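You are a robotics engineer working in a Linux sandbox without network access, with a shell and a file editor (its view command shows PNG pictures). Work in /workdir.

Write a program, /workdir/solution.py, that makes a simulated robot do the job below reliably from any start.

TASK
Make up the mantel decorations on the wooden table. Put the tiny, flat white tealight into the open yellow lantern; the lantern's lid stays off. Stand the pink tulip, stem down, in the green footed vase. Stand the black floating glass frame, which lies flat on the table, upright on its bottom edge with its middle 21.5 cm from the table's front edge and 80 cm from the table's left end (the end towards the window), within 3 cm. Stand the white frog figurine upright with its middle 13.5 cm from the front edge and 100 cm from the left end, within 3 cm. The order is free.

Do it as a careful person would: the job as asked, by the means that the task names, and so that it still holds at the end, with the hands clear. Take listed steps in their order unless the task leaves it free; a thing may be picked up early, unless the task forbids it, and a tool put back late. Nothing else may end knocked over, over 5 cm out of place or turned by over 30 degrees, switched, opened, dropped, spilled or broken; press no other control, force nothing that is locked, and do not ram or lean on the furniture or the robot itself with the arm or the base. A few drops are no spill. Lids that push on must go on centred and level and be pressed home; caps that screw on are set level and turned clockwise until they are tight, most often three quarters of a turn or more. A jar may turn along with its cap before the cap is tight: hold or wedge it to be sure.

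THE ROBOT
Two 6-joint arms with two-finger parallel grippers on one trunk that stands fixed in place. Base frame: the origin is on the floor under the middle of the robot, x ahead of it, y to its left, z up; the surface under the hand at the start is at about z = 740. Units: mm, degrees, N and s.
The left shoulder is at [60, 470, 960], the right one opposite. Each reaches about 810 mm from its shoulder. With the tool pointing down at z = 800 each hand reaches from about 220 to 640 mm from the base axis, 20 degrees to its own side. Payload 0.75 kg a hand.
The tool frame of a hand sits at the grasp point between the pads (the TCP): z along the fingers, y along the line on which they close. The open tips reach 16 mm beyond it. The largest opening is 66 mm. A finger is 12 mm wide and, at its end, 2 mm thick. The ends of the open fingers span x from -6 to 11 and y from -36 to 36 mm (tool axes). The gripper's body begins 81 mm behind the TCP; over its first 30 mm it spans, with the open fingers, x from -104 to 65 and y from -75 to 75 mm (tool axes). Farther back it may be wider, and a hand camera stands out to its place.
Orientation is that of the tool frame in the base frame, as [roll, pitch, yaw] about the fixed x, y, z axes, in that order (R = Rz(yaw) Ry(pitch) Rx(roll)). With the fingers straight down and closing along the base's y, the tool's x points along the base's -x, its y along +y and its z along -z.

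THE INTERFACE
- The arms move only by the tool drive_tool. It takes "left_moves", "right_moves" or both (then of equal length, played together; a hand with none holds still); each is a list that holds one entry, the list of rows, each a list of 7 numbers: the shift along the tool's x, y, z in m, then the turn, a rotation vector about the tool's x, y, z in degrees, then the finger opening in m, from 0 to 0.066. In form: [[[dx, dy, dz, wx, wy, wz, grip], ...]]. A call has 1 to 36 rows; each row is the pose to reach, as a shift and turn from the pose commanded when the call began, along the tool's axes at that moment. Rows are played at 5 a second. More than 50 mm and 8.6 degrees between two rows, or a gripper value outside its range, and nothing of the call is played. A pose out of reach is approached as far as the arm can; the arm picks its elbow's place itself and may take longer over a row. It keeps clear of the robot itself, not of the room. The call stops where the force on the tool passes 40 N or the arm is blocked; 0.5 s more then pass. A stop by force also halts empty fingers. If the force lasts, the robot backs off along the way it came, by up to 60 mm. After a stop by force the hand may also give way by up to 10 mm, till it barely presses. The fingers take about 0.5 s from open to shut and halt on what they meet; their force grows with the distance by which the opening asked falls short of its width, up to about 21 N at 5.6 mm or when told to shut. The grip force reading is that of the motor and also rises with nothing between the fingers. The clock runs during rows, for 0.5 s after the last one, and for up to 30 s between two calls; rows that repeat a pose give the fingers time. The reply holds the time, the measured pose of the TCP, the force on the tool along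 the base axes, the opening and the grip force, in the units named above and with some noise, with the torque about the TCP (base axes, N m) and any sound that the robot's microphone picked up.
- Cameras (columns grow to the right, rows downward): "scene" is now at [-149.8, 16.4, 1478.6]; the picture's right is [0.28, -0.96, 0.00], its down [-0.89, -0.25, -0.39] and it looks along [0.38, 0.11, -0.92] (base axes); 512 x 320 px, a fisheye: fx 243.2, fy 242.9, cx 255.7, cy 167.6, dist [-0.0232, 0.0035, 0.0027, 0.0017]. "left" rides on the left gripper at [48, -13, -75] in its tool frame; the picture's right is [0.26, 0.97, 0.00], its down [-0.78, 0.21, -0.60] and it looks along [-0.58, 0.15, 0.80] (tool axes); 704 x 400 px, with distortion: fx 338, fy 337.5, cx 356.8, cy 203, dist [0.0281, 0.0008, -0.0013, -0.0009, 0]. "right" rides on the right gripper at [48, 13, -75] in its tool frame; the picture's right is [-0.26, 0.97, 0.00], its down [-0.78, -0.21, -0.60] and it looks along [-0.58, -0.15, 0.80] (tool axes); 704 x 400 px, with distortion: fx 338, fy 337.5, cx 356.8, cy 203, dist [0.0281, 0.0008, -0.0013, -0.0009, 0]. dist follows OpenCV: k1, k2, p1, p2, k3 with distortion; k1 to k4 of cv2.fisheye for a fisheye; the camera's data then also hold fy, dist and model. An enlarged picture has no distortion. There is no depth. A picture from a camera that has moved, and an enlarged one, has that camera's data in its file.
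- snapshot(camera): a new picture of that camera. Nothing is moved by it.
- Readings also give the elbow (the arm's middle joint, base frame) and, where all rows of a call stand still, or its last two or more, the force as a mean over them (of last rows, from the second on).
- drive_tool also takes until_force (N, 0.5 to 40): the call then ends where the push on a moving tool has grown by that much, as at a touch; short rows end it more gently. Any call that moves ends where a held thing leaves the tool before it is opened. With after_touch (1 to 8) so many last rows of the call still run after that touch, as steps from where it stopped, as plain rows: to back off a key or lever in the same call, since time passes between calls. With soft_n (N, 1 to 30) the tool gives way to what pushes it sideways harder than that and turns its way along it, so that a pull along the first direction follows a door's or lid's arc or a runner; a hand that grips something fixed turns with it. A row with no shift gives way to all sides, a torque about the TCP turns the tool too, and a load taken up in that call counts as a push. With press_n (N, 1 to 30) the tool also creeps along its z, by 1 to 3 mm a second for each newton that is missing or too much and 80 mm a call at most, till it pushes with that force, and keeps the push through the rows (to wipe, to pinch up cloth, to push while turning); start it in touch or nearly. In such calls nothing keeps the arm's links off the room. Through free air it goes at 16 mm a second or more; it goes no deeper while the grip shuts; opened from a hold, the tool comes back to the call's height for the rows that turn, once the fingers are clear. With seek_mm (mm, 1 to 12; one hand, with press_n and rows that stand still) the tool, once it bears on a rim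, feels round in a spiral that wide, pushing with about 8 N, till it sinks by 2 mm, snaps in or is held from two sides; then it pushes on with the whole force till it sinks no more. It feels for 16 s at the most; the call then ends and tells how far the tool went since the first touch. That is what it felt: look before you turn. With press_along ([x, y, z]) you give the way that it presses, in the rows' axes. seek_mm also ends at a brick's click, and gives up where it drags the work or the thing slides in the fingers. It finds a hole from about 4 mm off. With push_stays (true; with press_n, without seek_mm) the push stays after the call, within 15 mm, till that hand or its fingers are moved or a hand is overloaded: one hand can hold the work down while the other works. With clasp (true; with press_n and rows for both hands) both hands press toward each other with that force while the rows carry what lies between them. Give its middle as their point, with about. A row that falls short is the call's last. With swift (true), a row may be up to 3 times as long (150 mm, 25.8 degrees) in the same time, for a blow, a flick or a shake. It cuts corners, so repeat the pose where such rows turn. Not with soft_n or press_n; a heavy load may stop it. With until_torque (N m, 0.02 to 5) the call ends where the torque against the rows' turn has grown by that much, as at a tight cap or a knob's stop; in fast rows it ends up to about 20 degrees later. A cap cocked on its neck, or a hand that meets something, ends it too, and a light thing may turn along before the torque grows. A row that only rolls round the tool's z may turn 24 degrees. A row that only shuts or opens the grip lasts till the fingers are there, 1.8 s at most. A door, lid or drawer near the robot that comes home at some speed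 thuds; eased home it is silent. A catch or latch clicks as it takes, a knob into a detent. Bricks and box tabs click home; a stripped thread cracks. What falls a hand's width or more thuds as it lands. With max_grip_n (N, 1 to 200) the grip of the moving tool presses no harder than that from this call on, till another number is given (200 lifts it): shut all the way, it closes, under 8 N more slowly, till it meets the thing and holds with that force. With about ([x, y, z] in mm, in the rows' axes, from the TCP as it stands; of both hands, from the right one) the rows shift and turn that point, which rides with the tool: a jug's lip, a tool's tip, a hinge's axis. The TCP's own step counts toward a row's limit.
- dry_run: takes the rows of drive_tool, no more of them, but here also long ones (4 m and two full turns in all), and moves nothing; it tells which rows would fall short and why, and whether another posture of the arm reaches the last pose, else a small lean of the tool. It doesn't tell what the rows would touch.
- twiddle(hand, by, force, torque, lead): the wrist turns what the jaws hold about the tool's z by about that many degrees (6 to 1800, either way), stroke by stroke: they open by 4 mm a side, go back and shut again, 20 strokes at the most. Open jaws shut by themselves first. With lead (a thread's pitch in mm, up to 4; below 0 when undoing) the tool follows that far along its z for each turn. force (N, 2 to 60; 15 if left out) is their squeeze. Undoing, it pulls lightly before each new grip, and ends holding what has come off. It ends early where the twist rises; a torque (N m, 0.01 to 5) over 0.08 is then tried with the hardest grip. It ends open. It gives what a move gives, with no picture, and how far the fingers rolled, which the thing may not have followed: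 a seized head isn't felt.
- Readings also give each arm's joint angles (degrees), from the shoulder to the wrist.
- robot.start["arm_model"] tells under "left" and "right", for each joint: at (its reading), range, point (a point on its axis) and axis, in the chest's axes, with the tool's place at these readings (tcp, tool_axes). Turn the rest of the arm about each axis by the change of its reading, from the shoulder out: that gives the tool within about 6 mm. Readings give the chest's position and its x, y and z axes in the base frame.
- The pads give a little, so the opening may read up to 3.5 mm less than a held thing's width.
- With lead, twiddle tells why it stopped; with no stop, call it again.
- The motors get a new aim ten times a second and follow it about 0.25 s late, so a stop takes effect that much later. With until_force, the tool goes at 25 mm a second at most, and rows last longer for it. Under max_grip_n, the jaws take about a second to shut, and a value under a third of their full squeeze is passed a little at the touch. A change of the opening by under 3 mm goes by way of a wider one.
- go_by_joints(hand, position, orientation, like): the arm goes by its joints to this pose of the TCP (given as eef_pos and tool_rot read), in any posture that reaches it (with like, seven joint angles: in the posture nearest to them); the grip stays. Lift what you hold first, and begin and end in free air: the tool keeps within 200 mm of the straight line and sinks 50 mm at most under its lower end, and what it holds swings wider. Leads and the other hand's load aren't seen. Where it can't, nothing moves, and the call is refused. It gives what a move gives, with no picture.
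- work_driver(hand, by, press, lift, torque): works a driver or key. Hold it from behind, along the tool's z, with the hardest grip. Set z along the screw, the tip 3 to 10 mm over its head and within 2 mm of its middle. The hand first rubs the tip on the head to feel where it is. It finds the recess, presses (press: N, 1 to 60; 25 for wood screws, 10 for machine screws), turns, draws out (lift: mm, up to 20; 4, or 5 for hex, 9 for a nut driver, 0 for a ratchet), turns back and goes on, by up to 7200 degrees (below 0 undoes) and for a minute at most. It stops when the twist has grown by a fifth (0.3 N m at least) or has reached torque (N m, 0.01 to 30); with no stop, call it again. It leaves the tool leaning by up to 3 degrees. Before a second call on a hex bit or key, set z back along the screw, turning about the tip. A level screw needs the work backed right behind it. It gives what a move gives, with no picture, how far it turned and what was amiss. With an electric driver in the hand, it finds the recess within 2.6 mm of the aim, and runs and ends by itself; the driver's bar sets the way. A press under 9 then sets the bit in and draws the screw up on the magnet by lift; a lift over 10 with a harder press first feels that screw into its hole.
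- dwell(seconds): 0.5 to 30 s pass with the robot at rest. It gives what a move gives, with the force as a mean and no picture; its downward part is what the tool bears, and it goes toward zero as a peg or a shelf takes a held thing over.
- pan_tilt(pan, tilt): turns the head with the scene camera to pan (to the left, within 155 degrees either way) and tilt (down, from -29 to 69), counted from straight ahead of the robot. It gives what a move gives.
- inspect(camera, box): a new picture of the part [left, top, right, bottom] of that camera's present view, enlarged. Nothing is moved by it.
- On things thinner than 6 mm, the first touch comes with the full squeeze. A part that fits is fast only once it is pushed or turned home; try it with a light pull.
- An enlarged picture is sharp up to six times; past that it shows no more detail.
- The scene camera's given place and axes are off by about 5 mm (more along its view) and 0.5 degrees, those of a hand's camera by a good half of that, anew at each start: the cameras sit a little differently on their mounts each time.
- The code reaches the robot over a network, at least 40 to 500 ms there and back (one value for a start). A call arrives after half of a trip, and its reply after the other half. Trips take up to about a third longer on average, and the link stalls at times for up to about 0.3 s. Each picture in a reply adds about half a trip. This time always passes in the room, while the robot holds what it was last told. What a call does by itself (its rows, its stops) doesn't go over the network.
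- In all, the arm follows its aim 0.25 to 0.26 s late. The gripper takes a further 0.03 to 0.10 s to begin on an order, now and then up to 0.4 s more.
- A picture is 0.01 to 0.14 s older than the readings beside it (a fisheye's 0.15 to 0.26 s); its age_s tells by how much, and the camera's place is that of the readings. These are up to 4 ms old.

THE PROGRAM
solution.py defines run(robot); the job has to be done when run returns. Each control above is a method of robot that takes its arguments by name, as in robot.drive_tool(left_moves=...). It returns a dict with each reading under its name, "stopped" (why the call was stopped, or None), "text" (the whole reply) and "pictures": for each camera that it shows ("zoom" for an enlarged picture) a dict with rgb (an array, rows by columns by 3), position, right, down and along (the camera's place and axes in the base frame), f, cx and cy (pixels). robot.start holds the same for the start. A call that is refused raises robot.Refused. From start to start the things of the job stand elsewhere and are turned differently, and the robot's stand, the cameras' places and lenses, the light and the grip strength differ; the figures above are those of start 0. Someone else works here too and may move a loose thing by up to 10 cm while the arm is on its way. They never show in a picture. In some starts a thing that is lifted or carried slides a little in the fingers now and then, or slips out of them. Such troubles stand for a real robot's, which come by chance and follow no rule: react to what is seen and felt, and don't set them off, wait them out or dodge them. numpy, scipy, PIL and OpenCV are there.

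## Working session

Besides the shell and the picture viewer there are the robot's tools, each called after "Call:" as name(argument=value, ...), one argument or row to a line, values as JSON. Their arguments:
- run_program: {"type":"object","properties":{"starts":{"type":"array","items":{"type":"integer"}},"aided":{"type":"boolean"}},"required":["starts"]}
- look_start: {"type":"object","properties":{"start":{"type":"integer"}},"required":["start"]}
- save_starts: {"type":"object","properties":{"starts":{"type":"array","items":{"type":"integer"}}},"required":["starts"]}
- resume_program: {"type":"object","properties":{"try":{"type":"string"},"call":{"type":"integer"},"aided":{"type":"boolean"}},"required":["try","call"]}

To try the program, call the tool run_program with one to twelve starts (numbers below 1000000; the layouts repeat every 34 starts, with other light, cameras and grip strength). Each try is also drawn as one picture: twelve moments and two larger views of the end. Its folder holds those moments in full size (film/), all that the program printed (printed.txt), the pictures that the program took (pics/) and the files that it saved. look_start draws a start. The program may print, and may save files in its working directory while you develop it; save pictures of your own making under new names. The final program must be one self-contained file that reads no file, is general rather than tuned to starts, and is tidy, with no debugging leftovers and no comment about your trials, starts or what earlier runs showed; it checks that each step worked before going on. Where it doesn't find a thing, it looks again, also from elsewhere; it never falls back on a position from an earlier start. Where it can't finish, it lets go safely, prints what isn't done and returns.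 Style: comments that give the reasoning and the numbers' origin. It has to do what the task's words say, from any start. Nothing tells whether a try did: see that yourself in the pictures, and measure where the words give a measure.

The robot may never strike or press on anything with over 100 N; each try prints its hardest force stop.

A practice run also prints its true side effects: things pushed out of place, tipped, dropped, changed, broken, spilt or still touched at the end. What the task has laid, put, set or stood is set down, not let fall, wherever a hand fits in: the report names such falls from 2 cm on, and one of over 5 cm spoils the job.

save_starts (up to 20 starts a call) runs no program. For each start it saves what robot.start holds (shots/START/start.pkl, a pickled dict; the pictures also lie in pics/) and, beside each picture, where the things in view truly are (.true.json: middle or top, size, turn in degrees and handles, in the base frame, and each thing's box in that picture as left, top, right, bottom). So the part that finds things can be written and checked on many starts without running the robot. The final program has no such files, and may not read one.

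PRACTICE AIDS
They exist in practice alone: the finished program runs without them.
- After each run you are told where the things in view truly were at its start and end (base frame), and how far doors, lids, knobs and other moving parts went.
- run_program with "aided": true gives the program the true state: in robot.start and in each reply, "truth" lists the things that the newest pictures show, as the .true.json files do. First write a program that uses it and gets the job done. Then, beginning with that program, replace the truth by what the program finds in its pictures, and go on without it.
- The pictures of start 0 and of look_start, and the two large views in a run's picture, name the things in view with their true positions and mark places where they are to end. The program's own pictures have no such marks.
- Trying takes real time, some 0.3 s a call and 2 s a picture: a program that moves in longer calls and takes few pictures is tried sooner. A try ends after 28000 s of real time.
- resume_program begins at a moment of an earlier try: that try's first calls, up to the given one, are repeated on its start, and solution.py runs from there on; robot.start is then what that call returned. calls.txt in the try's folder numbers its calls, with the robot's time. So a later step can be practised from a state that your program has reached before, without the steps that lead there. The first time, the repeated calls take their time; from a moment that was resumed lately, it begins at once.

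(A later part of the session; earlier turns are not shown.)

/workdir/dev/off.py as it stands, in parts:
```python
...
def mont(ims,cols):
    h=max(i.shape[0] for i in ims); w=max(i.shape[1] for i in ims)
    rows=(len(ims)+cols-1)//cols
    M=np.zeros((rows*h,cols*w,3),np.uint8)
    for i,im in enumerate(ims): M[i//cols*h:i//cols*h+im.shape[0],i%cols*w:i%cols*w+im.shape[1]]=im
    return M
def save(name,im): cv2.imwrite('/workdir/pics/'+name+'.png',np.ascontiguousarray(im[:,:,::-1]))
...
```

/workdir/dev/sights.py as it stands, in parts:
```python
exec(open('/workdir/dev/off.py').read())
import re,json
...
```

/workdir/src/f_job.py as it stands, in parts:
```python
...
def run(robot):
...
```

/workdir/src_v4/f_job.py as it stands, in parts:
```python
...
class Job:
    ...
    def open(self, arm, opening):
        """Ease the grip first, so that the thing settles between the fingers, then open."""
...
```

Call:
run_program(
  starts=[233,227,228,235],
  aided=true,
)

```text
start 233: the program ran to its end; ended at 431 s after 231 calls; force stops 0; side effects: none; picture: runs/044_start233/film.png
truly, at the start (base frame, mm): tealight middle [415.0, 317.0, 748.0], turned -172.0 degrees; ceramic lantern middle [467.0, 122.0, 848.0], turned 98.0 degrees; silk tulip middle [466.0, 259.0, 751.0], turned -90.0 degrees; footed vase middle [359.0, 423.0, 828.0], turned -175.0 degrees; floating frame middle [454.0, -180.0, 755.0], turned 90.0 degrees; framing table top [625.0, -150.0, 740.0], turned -90.0 degrees; frog figurine middle [370.0, -401.0, 790.0], turned -90.0 degrees; glazed poppy photo middle [453.0, -180.0, 756.0], turned 90.0 degrees; floating frame pane middle [453.0, -180.0, 754.0], turned 90.0 degrees
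truly, at the end (base frame, mm): tealight middle [465.0, 121.0, 753.0], turned -82.0 degrees; ceramic lantern middle [467.0, 122.0, 848.0], turned 98.0 degrees; silk tulip middle [358.0, 439.0, 892.0], turned -159.0 degrees; footed vase middle [359.0, 423.0, 828.0], turned -175.0 degrees; floating frame middle [519.0, -57.0, 854.0], turned 89.0 degrees; frog figurine middle [438.0, -257.0, 790.0], turned -90.0 degrees
truly, parts that move: green candle key slides from 0 (shut) to 2 (open) mm: -0 at the start, -0 to -0 on the way, -0 at the end; minute hand turns from 0 (shut) to 360 (open) degrees: 0 at the start, 0 to 0 on the way, 0 at the end; hour hand turns from 0 (shut) to 360 (open) degrees: -0 at the start, -0 to -0 on the way, -0 at the end; left framing table drawer slides from 0 (shut) to 685 (open) mm: 0 at the start, 0 to 0 on the way, 0 at the end; cream candle key slides from 0 (shut) to 2 (open) mm: -0 at the start, -0 to -0 on the way, -0 at the end; second hand turns from 0 (shut) to 360 (open) degrees: -0 at the start, -0 to -0 on the way, -0 at the end; right framing table drawer slides from 0 (shut) to 685 (open) mm: 0 at the start, 0 to 0 on the way, 0 at the end
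All four decorations are in place.

start 227: the program ran to its end; ended at 480 s after 238 calls; force stops 0; side effects: none; picture: runs/044_start227/film.png
truly, at the start (base frame, mm): tealight middle [398.0, 246.0, 748.0], turned -89.0 degrees; ceramic lantern middle [511.0, 180.0, 848.0], turned 3.0 degrees; silk tulip middle [466.0, 309.0, 751.0], turned -90.0 degrees; footed vase middle [430.0, 468.0, 828.0], turned 1.0 degrees; floating frame middle [454.0, -130.0, 755.0], turned 90.0 degrees; framing table top [625.0, -100.0, 740.0], turned -90.0 degrees; frog figurine middle [424.0, -391.0, 790.0], turned -90.0 degrees; glazed poppy photo middle [453.0, -130.0, 756.0], turned 90.0 degrees; floating frame pane middle [453.0, -130.0, 754.0], turned 90.0 degrees
truly, at the end (base frame, mm): tealight middle [514.0, 180.0, 753.0], turned 141.0 degrees; ceramic lantern middle [511.0, 180.0, 848.0], turned 3.0 degrees; silk tulip middle [417.0, 475.0, 898.0], turned -122.0 degrees; footed vase middle [430.0, 468.0, 828.0], turned 1.0 degrees; floating frame middle [520.0, 2.0, 854.0], turned 90.0 degrees; framing table top [625.0, -100.0, 740.0], turned -90.0 degrees; frog figurine middle [438.0, -200.0, 790.0], turned -90.0 degrees
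truly, parts that move: green candle key slides from 0 (shut) to 2 (open) mm: -0 at the start, -0 to -0 on the way, -0 at the end; minute hand turns from 0 (shut) to 360 (open) degrees: 0 at the start, 0 to 0 on the way, 0 at the end; second hand turns from 0 (shut) to 360 (open) degrees: -0 at the start, -0 to -0 on the way, -0 at the end; hour hand turns from 0 (shut) to 360 (open) degrees: -0 at the start, -0 to -0 on the way, -0 at the end; cream candle key slides from 0 (shut) to 2 (open) mm: -0 at the start, -0 to -0 on the way, -0 at the end; left framing table drawer slides from 0 (shut) to 685 (open) mm: 0 at the start, 0 to 0 on the way, 0 at the end; small frame easel leg turns from 0 (shut) to 32 (open) degrees: -0 at the start, -0 to -0 on the way, -0 at the end; small spray bottle trigger turns from 0 (shut) to 20 (open) degrees: -0 at the start, -0 to -0 on the way, -0 at the end
All four decorations are in place.

start 228: the program ran to its end; ended at 418 s after 221 calls; force stops 0; side effects: none; picture: runs/044_start228/film.png
truly, at the start (base frame, mm): tealight middle [279.0, 490.0, 748.0], turned -73.0 degrees; ceramic lantern middle [314.0, 237.0, 848.0], turned -126.0 degrees; silk tulip middle [366.0, 359.0, 751.0], turned -90.0 degrees; footed vase middle [426.0, 543.0, 828.0], turned 3.0 degrees; floating frame middle [354.0, -80.0, 755.0], turned 90.0 degrees; framing table top [525.0, -50.0, 740.0], turned -90.0 degrees; frog figurine middle [387.0, -319.0, 790.0], turned -90.0 degrees; top rail middle [580.0, -300.0, 957.0], turned 78.0 degrees; flameless candle middle [530.0, 370.0, 791.0], turned -90.0 degrees; glazed beach photo middle [580.0, -300.0, 853.0], turned 78.0 degrees
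truly, at the end (base frame, mm): tealight middle [314.0, 239.0, 753.0], turned -90.0 degrees; ceramic lantern middle [314.0, 237.0, 848.0], turned -126.0 degrees; silk tulip middle [416.0, 556.0, 893.0], turned -123.0 degrees; footed vase middle [426.0, 543.0, 828.0], turned 3.0 degrees; floating frame middle [417.0, 46.0, 854.0], turned 90.0 degrees; framing table top [525.0, -50.0, 740.0], turned -90.0 degrees; frog figurine middle [334.0, -155.0, 790.0], turned -91.0 degrees
truly, parts that move: green candle key slides from 0 (shut) to 2 (open) mm: -0 at the start, -0 to -0 on the way, -0 at the end; cream candle key slides from 0 (shut) to 2 (open) mm: -0 at the start, -0 to -0 on the way, -0 at the end; hour hand turns from 0 (shut) to 360 (open) degrees: -0 at the start, -0 to -0 on the way, -0 at the end; minute hand turns from 0 (shut) to 360 (open) degrees: 0 at the start, 0 to 0 on the way, 0 at the end; second hand turns from 0 (shut) to 360 (open) degrees: -0 at the start, -0 to -0 on the way, -0 at the end; winding key turns from 0 (shut) to 360 (open) degrees: 0 at the start, 0 to 0 on the way, 0 at the end
All four decorations are in place.

start 235: the program ran to its end; ended at 474 s after 238 calls; force stops 0; side effects: none; picture: runs/044_start235/film.png
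truly, at the start (base frame, mm): tealight middle [415.0, 365.0, 748.0], turned -93.0 degrees; ceramic lantern middle [369.0, 191.0, 848.0], turned 7.0 degrees; silk tulip middle [416.0, 309.0, 751.0], turned -90.0 degrees; footed vase middle [410.0, 460.0, 828.0], turned -92.0 degrees; floating frame middle [404.0, -130.0, 755.0], turned 90.0 degrees; framing table top [575.0, -100.0, 740.0], turned -90.0 degrees; frog figurine middle [311.0, -293.0, 790.0], turned -90.0 degrees; top rail middle [630.0, -350.0, 957.0], turned 78.0 degrees
truly, at the end (base frame, mm): tealight middle [369.0, 190.0, 753.0], turned -63.0 degrees; ceramic lantern middle [369.0, 191.0, 848.0], turned 7.0 degrees; silk tulip middle [410.0, 482.0, 897.0], turned -156.0 degrees; footed vase middle [410.0, 460.0, 828.0], turned -92.0 degrees; floating frame middle [465.0, 1.0, 854.0], turned 90.0 degrees; framing table top [575.0, -100.0, 740.0], turned -90.0 degrees; frog figurine middle [388.0, -200.0, 790.0], turned -90.0 degrees
truly, parts that move: green candle key slides from 0 (shut) to 2 (open) mm: -0 at the start, -0 to -0 on the way, -0 at the end; cream candle key slides from 0 (shut) to 2 (open) mm: -0 at the start, -0 to -0 on the way, -0 at the end; left framing table drawer slides from 0 (shut) to 685 (open) mm: 0 at the start, 0 to 0 on the way, 0 at the end; minute hand turns from 0 (shut) to 360 (open) degrees: 0 at the start, 0 to 0 on the way, 0 at the end; right framing table drawer slides from 0 (shut) to 685 (open) mm: 0 at the start, 0 to 0 on the way, 0 at the end
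All four decorations are in place.
```

```bash
cd /workdir; cp solution_043.py solution.py; for s in 233; do echo == $s; grep -v "upd.*moved [0-4] \|_done\|look_at\|held_tulip\|look_down" runs/044_start$s/log.txt | cut -c1-200 | sed -n 3,16p; done; for s in 227 228 235; do echo == $s; sed -n '/put_tulip  ->/,$p' runs/044_start$s/log.txt | grep -v "upd.*moved [0-4] \|_done\|look_down\|release" | cut -c1-190 | head -42; done
```

```text
== 233
  183 #81    come_in tealight gap 18 tilt 10 n5 q[24, 34, 102, -1, 53, -5] miss [-1.2  0.4 -1.2] F [ 5.2 -2.2  5.5] -> True (23s)
  184 #82   take  -> left w 36.7 grasp [ 1.3 -1.1 18.2] (40s)
  187 #83      held tealight in tool [1.2 0.2 9.7] tilt 0 w 36.7 z 823
  194 #84      follow miss left [0.1 0.2 0.1 0.2 0.2 0. ] F [-21.3  16.5  -9.2] q [ 37.  39.  40.  10. 100.  99.]
  196 #87       follow miss left [-0.1 -0.2  0.2 -0.5 -0.3  0.1] F [ 26.6 -20.1   8.4] q [36. 38. 44. 10. 97. 98.]
  197 #88       follow miss left [-0.1  0.2 -0.   0.2  0.  -0.1] F [-21.1  16.1  -8.4] q [36. 38. 43. 10. 97. 98.]
  201 #93       follow miss left [ 0.1 -0.  -0.6 -0.1  0.6 -0. ] F [ 24.2 -18.    5.2] q [36. 37. 51. 10. 91. 97.]
  203 #95       follow miss left [-0.1  0.3 -0.1  0.1  0.1 -0. ] F [-20.7  14.9  -6.4] q [36. 37. 51. 10. 90. 97.]
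  206 #97   come_in lantern gap 14 tilt 10 n5 q[37, 37, 55, 10, 87, 97] miss [ 1.  -0.7  0.3] F [ 6.3 -3.1  6.1] -> True (25s)
  207 #98      truth tealight [465.0, 121.0, 949.0] -> [465.0, 121.0, 753.0] yaw -82.0 tilt 0
  211 #101      follow miss left [-0.2 -0.1  0.2 -0.1  0.  -0.1] F [-24.1  18.3 -12. ] q [ 36.  38.  40.  10. 100.  99.]
  211 #101  put_tealight  -> None (102s)
  248 #122    come_in tulip gap 17 tilt 20 n12 q[26, 44, 85, -16, 34, -142] miss [-0.9  0.   0.8] F [-15.3   6.3   5.8] -> True (18s)
  250 #123       truth silk tulip [466.0, 259.0, 751.0] -> [467.0, 261.0, 753.0] yaw -92.0 tilt 88
== 227
  342 #157  put_tulip  -> None (168s)
  358 #167       follow miss right [ 0.4  0.6 -0.7  0.3  0.1  0.5] F [-22.8 -12.6   2.4] q [ 28.  53.  50.  19.  69. -68.]
  363 #172        follow miss right [-0.1 -0.2  0.7  0.1 -0.1 -0.3] F [-27.3 -13.4   0.6] q [ 27.  54.  52.  19.  67. -69.]
  364 #173        follow miss right [-0.1  0.1 -0.2 -0.2  0.  -0.1] F [-26.  -13.2   1.1] q [ 27.  54.  51.  19.  67. -69.]
  372 #181    come_in frame gap 18 tilt 20 n5 q[28, 59, 51, 20, 62, -70] miss [-0.   1.6  2.1] F [-16.6  -9.5   3.6] -> True (19s)
  374 #182   take  -> right w 16.3 grasp [  3.4 105.2  22.1] (32s)
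  392 #185      held frame in tool [ -0.6 105.9  17.5] tilt 2 w 16.5 z 961
  402 #192   set_down  -> None (16s)
  402 #192  put_frame  -> None (79s)
  428 #209    come_in frog gap 18 tilt 0 n6 q[14, 21, 111, 0, 48, -77] miss [-1.5  0.  -1.4] F [4.5 1.3 7.1] -> True (20s)
  430 #210       truth frog figurine [424.0, -391.0, 790.0] -> [421.0, -391.0, 790.0] yaw -87.0 tilt 5
  430 #210   take  -> right w 34.7 grasp [ 4.  15.3 77.9] (30s)
  434 #211      held frog in tool [15.7 12.2 28. ] tilt 4 w 34.7 z 831
  434 #213    held_frog true [[432.0, -203.0, 803.0], 4] -> back 2.8 side -4.1 c [ 438.2 -202.9  802. ] (5s)
  434 #213   look_at_frog  -> 6.945825701697324 (5s)
  443 #218        truth frog figurine [437.0, -200.0, 791.0] -> [438.0, -200.0, 790.0] yaw -90.0 tilt 0
  443 #218        grip 40/200 frog [437.0, -200.0, 791.0] 4 -> [438.0, -200.0, 790.0] 0 z 821.2
  446 #220        grip 66/200 frog [438.0, -200.0, 790.0] 0 -> [438.0, -200.0, 790.0] 0 z 821.2
  448 #221   stand_frog  -> None (17s)
  448 #221  put_frog  -> None (61s)
  479 #238  real 743
== 228
  302 #143  put_tulip  -> None (158s)
  323 #160        follow miss right [ 0.1  0.1  0.1  0.1 -0.1  0. ] F [20.2 20.8 -3.8] q [ 44.  50.  57.   0.  73. -45.]
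  331 #169    come_in frame gap 18 tilt 0 n5 q[44, 54, 58, 0, 68, -45] miss [-0.9  0.3 -1.4] F [0.5 1.9 5.4] -> True (23s)
  332 #170   take  -> right w 16.1 grasp [ -0.1 104.1  18.1] (33s)
  345 #172      held frame in tool [ -2.6 103.7  17.7] tilt 3 w 16.6 z 959
  354 #179        truth floating frame [420.0, 46.0, 854.0] -> [417.0, 46.0, 854.0] yaw 90.0 tilt 0
  354 #179   set_down  -> None (12s)
  354 #179  put_frame  -> None (68s)
  374 #193    come_in frog gap 18 tilt 0 n6 q[27, 18, 115, 0, 47, -64] miss [-0.3 -0.2  0.1] F [1.3 2.4 6.6] -> True (14s)
  375 #194   take  -> right w 35.1 grasp [ 4.8 14.5 80.1] (22s)
  380 #195      held frog in tool [14.9  4.6 30.2] tilt 1 w 35.1 z 836
  380 #197    held_frog true [[335.0, -158.0, 806.0], 1] -> back -0.8 side 0.2 c [ 335.2 -158.4  804.7] (4s)
  380 #197   look_at_frog  -> 2.0886542704956796 (4s)
  386 #201        grip 39/200 frog [334.0, -155.0, 790.0] 1 -> [334.0, -155.0, 790.0] 0 z 820.3
  388 #203        grip 66/200 frog [334.0, -155.0, 790.0] 0 -> [334.0, -155.0, 790.0] 0 z 820.3
  390 #204   stand_frog  -> None (13s)
  390 #204  put_frog  -> None (46s)
  397 #207      upd frog seen err [-0.7 -0.7] moved 5 yaw -1
  418 #221  real 678
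== 235
  328 #150  put_tulip  -> None (185s)
  358 #174        follow miss right [-0.  -0.  -0.1 -0.2 -0.1  0.2] F [27.7 18.4 -5.8] q [ 37.  56.  51.  -0.  73. -53.]
  360 #176    come_in frame gap 18 tilt 0 n5 q[37, 57, 52, 0, 71, -53] miss [ 1.6  1.1 -0.7] F [-8.4 -6.2  6. ] -> True (26s)
  362 #177   take  -> right w 16.3 grasp [ -0.7 105.4  18.8] (38s)
  375 #179      held frame in tool [  6.1 107.7  16.7] tilt 2 w 16.3 z 962
  385 #186   set_down  -> None (14s)
  385 #186  put_frame  -> None (76s)
  398 #191       truth frog figurine [311.0, -293.0, 790.0] -> [338.0, -347.0, 790.0] yaw -93.0 tilt 0
  399 #192       truth frog figurine [338.0, -347.0, 790.0] -> [343.0, -356.0, 790.0] yaw -94.0 tilt 0
  399 #194        upd frog seen err [6.6 2.5] moved 71 yaw -2
  399 #194    come_in frog gap 18 tilt 0 n6 q[37, 12, 125, 0, 43, -55] miss [ 0.4 -0.4 78.3] F [ 2.2 -0.3  7. ] -> False (4s)
  417 #209    come_in frog gap 18 tilt 0 n6 q[24, 12, 126, 0, 42, -64] miss [ 0.4 -0.9 -0.1] F [1.8 2.2 6.1] -> True (21s)
  418 #210       truth frog figurine [343.0, -356.0, 790.0] -> [341.0, -356.0, 790.0] yaw -92.0 tilt 3
  418 #210   take  -> right w 34.4 grasp [ 5.8 14.4 80.5] (41s)
  422 #211      held frog in tool [18.  12.  30.8] tilt 2 w 34.3 z 834
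  422 #213    held_frog true [[384.0, -203.0, 804.0], 2] -> back 0.5 side -1.9 c [ 388.6 -198.9  802.9] (5s)
  422 #213   look_at_frog  -> 3.504078674224991 (5s)
  431 #218        grip 39/200 frog [387.0, -200.0, 791.0] 2 -> [388.0, -200.0, 790.0] 0 z 821.9
  434 #220        grip 66/200 frog [388.0, -200.0, 790.0] 0 -> [388.0, -200.0, 790.0] 0 z 822.7
  436 #221   stand_frog  -> None (17s)
  436 #221  put_frog  -> None (69s)
  442 #224      upd frog seen err [4.  3.5] moved 5 yaw 2
  473 #238  real 756
```

```bash
cd /workdir; md5sum solution.py solution_043.py; for s in 228 227; do echo == $s; awk '{printf "%s:%s:%s ",$1,$2,substr($4,1,4)}' runs/043_start$s/calls.txt | tr ' ' '\n' | awk -F: -v lo=$([ $s = 228 ] && echo 178 || echo 215) '$1>=lo && $1<lo+75' | tr '\n' ' '; echo; ls runs/043_start$s/pics | grep "right.png" | tail -14 | tr '\n' ' '; echo; ls runs/043_start$s/film; done; ls runs/043_start228; cat runs/043_start228/pics/$(ls runs/043_start228/pics | grep right.json | tail -1)
```

```text
98f03fa0bd152812a2fe3723bdddc01a  solution.py
98f03fa0bd152812a2fe3723bdddc01a  solution_043.py
== 228
178:354.6:insp 179:359.3:driv 180:360.3:driv 181:360.4:snap 182:360.6:insp 183:362.7:driv 184:363.7:driv 185:363.8:snap 186:363.9:insp 187:366.0:driv 188:367.0:driv 189:368.0:driv 190:369.4:driv 191:370.6:driv 192:375.1:driv 193:375.2:snap 194:375.3:insp 195:377.1:driv 196:378.7:driv 197:380.5:driv 198:381.4:go_b 199:382.5:dwel 200:386.7:driv 201:387.7:driv 202:388.9:driv 203:390.0:dwel 204:391.2:driv 205:392.4:driv 206:394.4:driv 207:398.9:driv 208:399.0:insp 209:399.1:insp 210:399.3:insp 211:399.4:insp 212:399.6:insp 213:399.7:insp 214:399.9:insp 215:400.0:insp 216:400.1:insp 217:400.3:insp 218:407.8:insp 219:408.2:insp 220:416.3:driv 221:417.5:driv 222:417.6:snap 223:417.7:insp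 224:419.2:driv 225:420.2:driv 226:420.4:snap 227:420.6:insp 228:422.7:driv 229:423.7:driv 230:424.7:driv 231:425.7:driv 232:427.1:driv 233:428.3:driv 234:437.6:driv 235:438.6:driv 236:439.6:driv 237:440.9:driv 238:441.9:dwel 239:443.1:driv 240:445.4:driv 241:449.6:driv 242:449.7:insp 243:456.2:driv 244:457.4:driv 245:457.5:snap 246:457.7:insp 247:459.8:driv 248:460.9:driv 249:461.9:driv 250:462.9:driv 251:463.0:snap 252:463.2:insp 
158_right.png 177_right.png 184_right.png 189_right.png 212_right.png 216_right.png 224_right.png 255_right.png 260_right.png 280_right.png 286_right.png 295_right.png 305_right.png 330_right.png 
00_0s.png
01_22s.png
02_43s.png
03_81s.png
04_110s.png
05_138s.png
06_190s.png
07_241s.png
08_304s.png
09_379s.png
10_443s.png
11_538s.png
== 227
215:434.6:driv 216:434.8:snap 217:435.1:insp 218:436.7:driv 219:437.8:driv 220:438.0:snap 221:438.3:insp 222:440.5:driv 223:442.0:driv 224:443.2:driv 225:445.6:driv 226:446.7:driv 227:447.8:driv 228:449.5:driv 229:450.7:dwel 230:452.5:driv 231:454.8:driv 232:460.0:driv 233:460.2:insp 234:473.5:driv 235:474.6:driv 236:474.8:snap 237:475.1:insp 238:476.7:driv 239:476.9:snap 240:477.2:insp 241:479.4:driv 242:480.5:driv 243:481.6:driv 244:482.7:driv 245:484.2:driv 246:485.9:driv 247:494.0:driv 248:499.1:driv 249:500.2:driv 250:501.5:driv 251:502.7:driv 252:503.8:driv 253:504.9:dwel 254:506.4:driv 255:508.8:driv 256:516.2:driv 257:516.4:insp 258:516.8:insp 259:517.2:insp 260:522.1:driv 261:523.2:driv 262:523.4:snap 263:523.7:insp 264:525.9:driv 265:527.0:driv 266:528.1:driv 267:529.2:driv 268:529.4:snap 269:529.7:insp 270:531.9:driv 271:533.0:driv 272:534.1:driv 273:535.6:driv 274:536.9:driv 275:541.7:driv 276:541.9:snap 277:542.2:insp 278:544.1:driv 279:545.9:driv 280:547.9:driv 281:548.8:go_b 282:550.0:dwel 283:554.5:driv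 284:555.6:driv 285:557.7:driv 286:558.9:dwel 287:560.2:driv 288:561.5:driv 289:563.5:driv 
214_right.png 220_right.png 251_right.png 255_right.png 272_right.png 275_right.png 300_right.png 306_right.png 314_right.png 345_right.png 349_right.png 355_right.png 363_right.png 387_right.png 
00_0s.png
01_21s.png
02_49s.png
03_89s.png
04_118s.png
05_171s.png
06_220s.png
07_278s.png
08_349s.png
09_433s.png
10_544s.png
11_664s.png
calls.txt
film
film.png
pics
printed.txt
solution.py
{"position": [472.1, -315.2, 1158.6], "right": [-0.981, 0.1628, 0.1059], "down": [0.1559, 0.3353, 0.9291], "along": [0.1158, 0.928, -0.3543], "f": 338.0, "cx": 356.8, "cy": 203.0, "fy": 337.5, "dist": [0.0281, 0.0008, -0.0013, -0.0009, 0], "model": "radial", "age_s": 0.033}
```

```bash
cd /workdir; ls runs/043_start228/pics | grep png | awk -F_ '$1>=210 && $1<=262' | tr '\n' ' '; echo; ls runs/043_start227/pics | grep png | awk -F_ '$1>=296 && $1<=356' | tr '\n' ' '; cat > /tmp/t4.py <<'EOF'
exec(open('/workdir/dev/off.py').read())
import json
def L(run,n): 
    im=cv2.imread(f'/workdir/runs/{run}/pics/{n}.png')[:,:,::-1].copy(); h=300; im=cv2.resize(im,(int(im.shape[1]*h/im.shape[0]),h))
    j=json.load(open(f'/workdir/runs/{run}/pics/{n}.json')); print(run,n,j['position']); cv2.putText(im,run[-3:]+' '+n,(4,14),0,0.5,(255,0,0)); return im
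r='043_start228'; q='043_start227'
save('t',mont([L(r,'216_right'),L(r,'224_right'),L(r,'225_zoom'),L(q,'306_right'),L(q,'314_right'),L(q,'315_zoom')],3))
EOF
echo; python /tmp/t4.py
```

```text
212_right.png 213_zoom.png 216_right.png 217_zoom.png 224_right.png 225_zoom.png 241_zoom.png 242_zoom.png 243_zoom.png 244_zoom.png 245_zoom.png 246_zoom.png 247_zoom.png 248_zoom.png 249_zoom.png 250_zoom.png 251_zoom.png 252_zoom.png 255_right.png 256_zoom.png 260_right.png 261_zoom.png 
296_zoom.png 297_zoom.png 300_right.png 301_zoom.png 306_right.png 307_zoom.png 314_right.png 315_zoom.png 330_zoom.png 331_zoom.png 332_zoom.png 333_zoom.png 334_zoom.png 335_zoom.png 336_zoom.png 337_zoom.png 338_zoom.png 339_zoom.png 340_zoom.png 342_zoom.png 345_right.png 346_zoom.png 349_right.png 350_zoom.png 355_right.png 356_zoom.png 
043_start228 216_right [382.3, -347.7, 942.8]
043_start228 224_right [328.0, -180.9, 913.3]
043_start228 225_zoom [-129.8, 0.1, 1496.6]
043_start227 306_right [421.5, -428.4, 944.5]
043_start227 314_right [429.8, -241.5, 914.6]
043_start227 315_zoom [-129.8, -0.1, 1496.6]
```

View /workdir/pics/t.png

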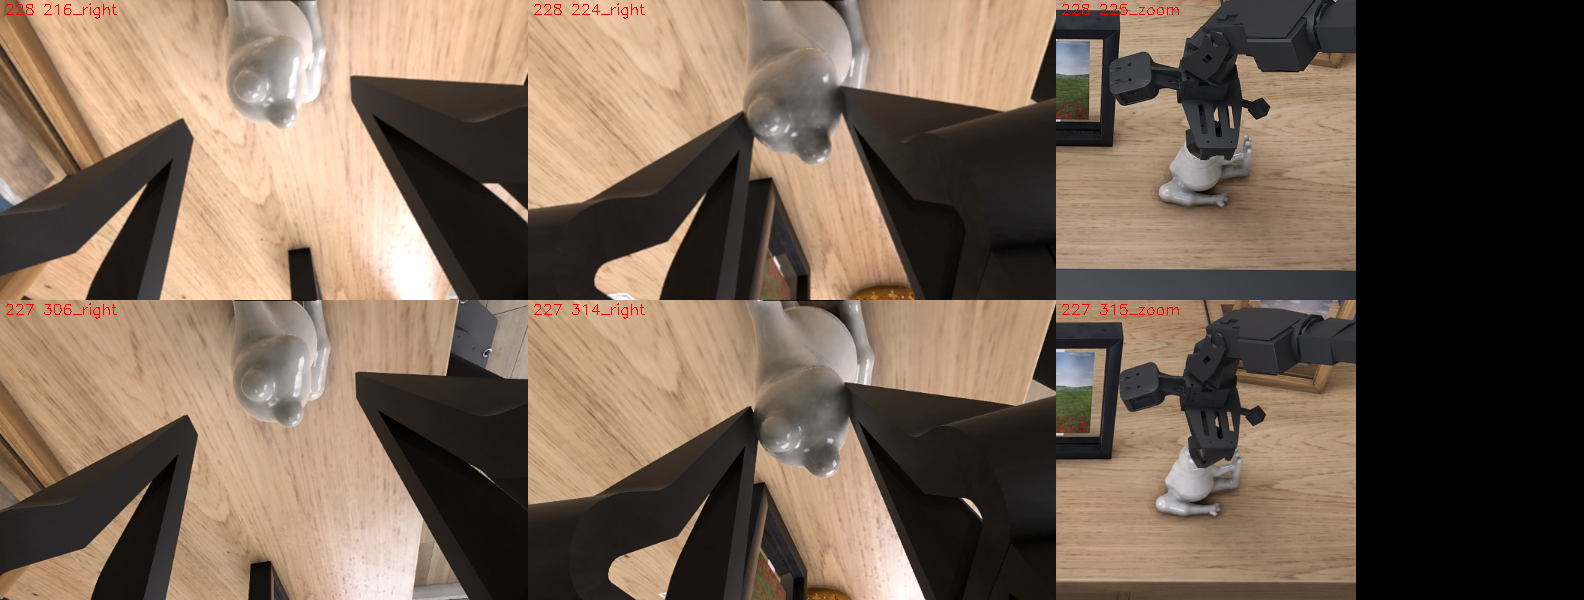

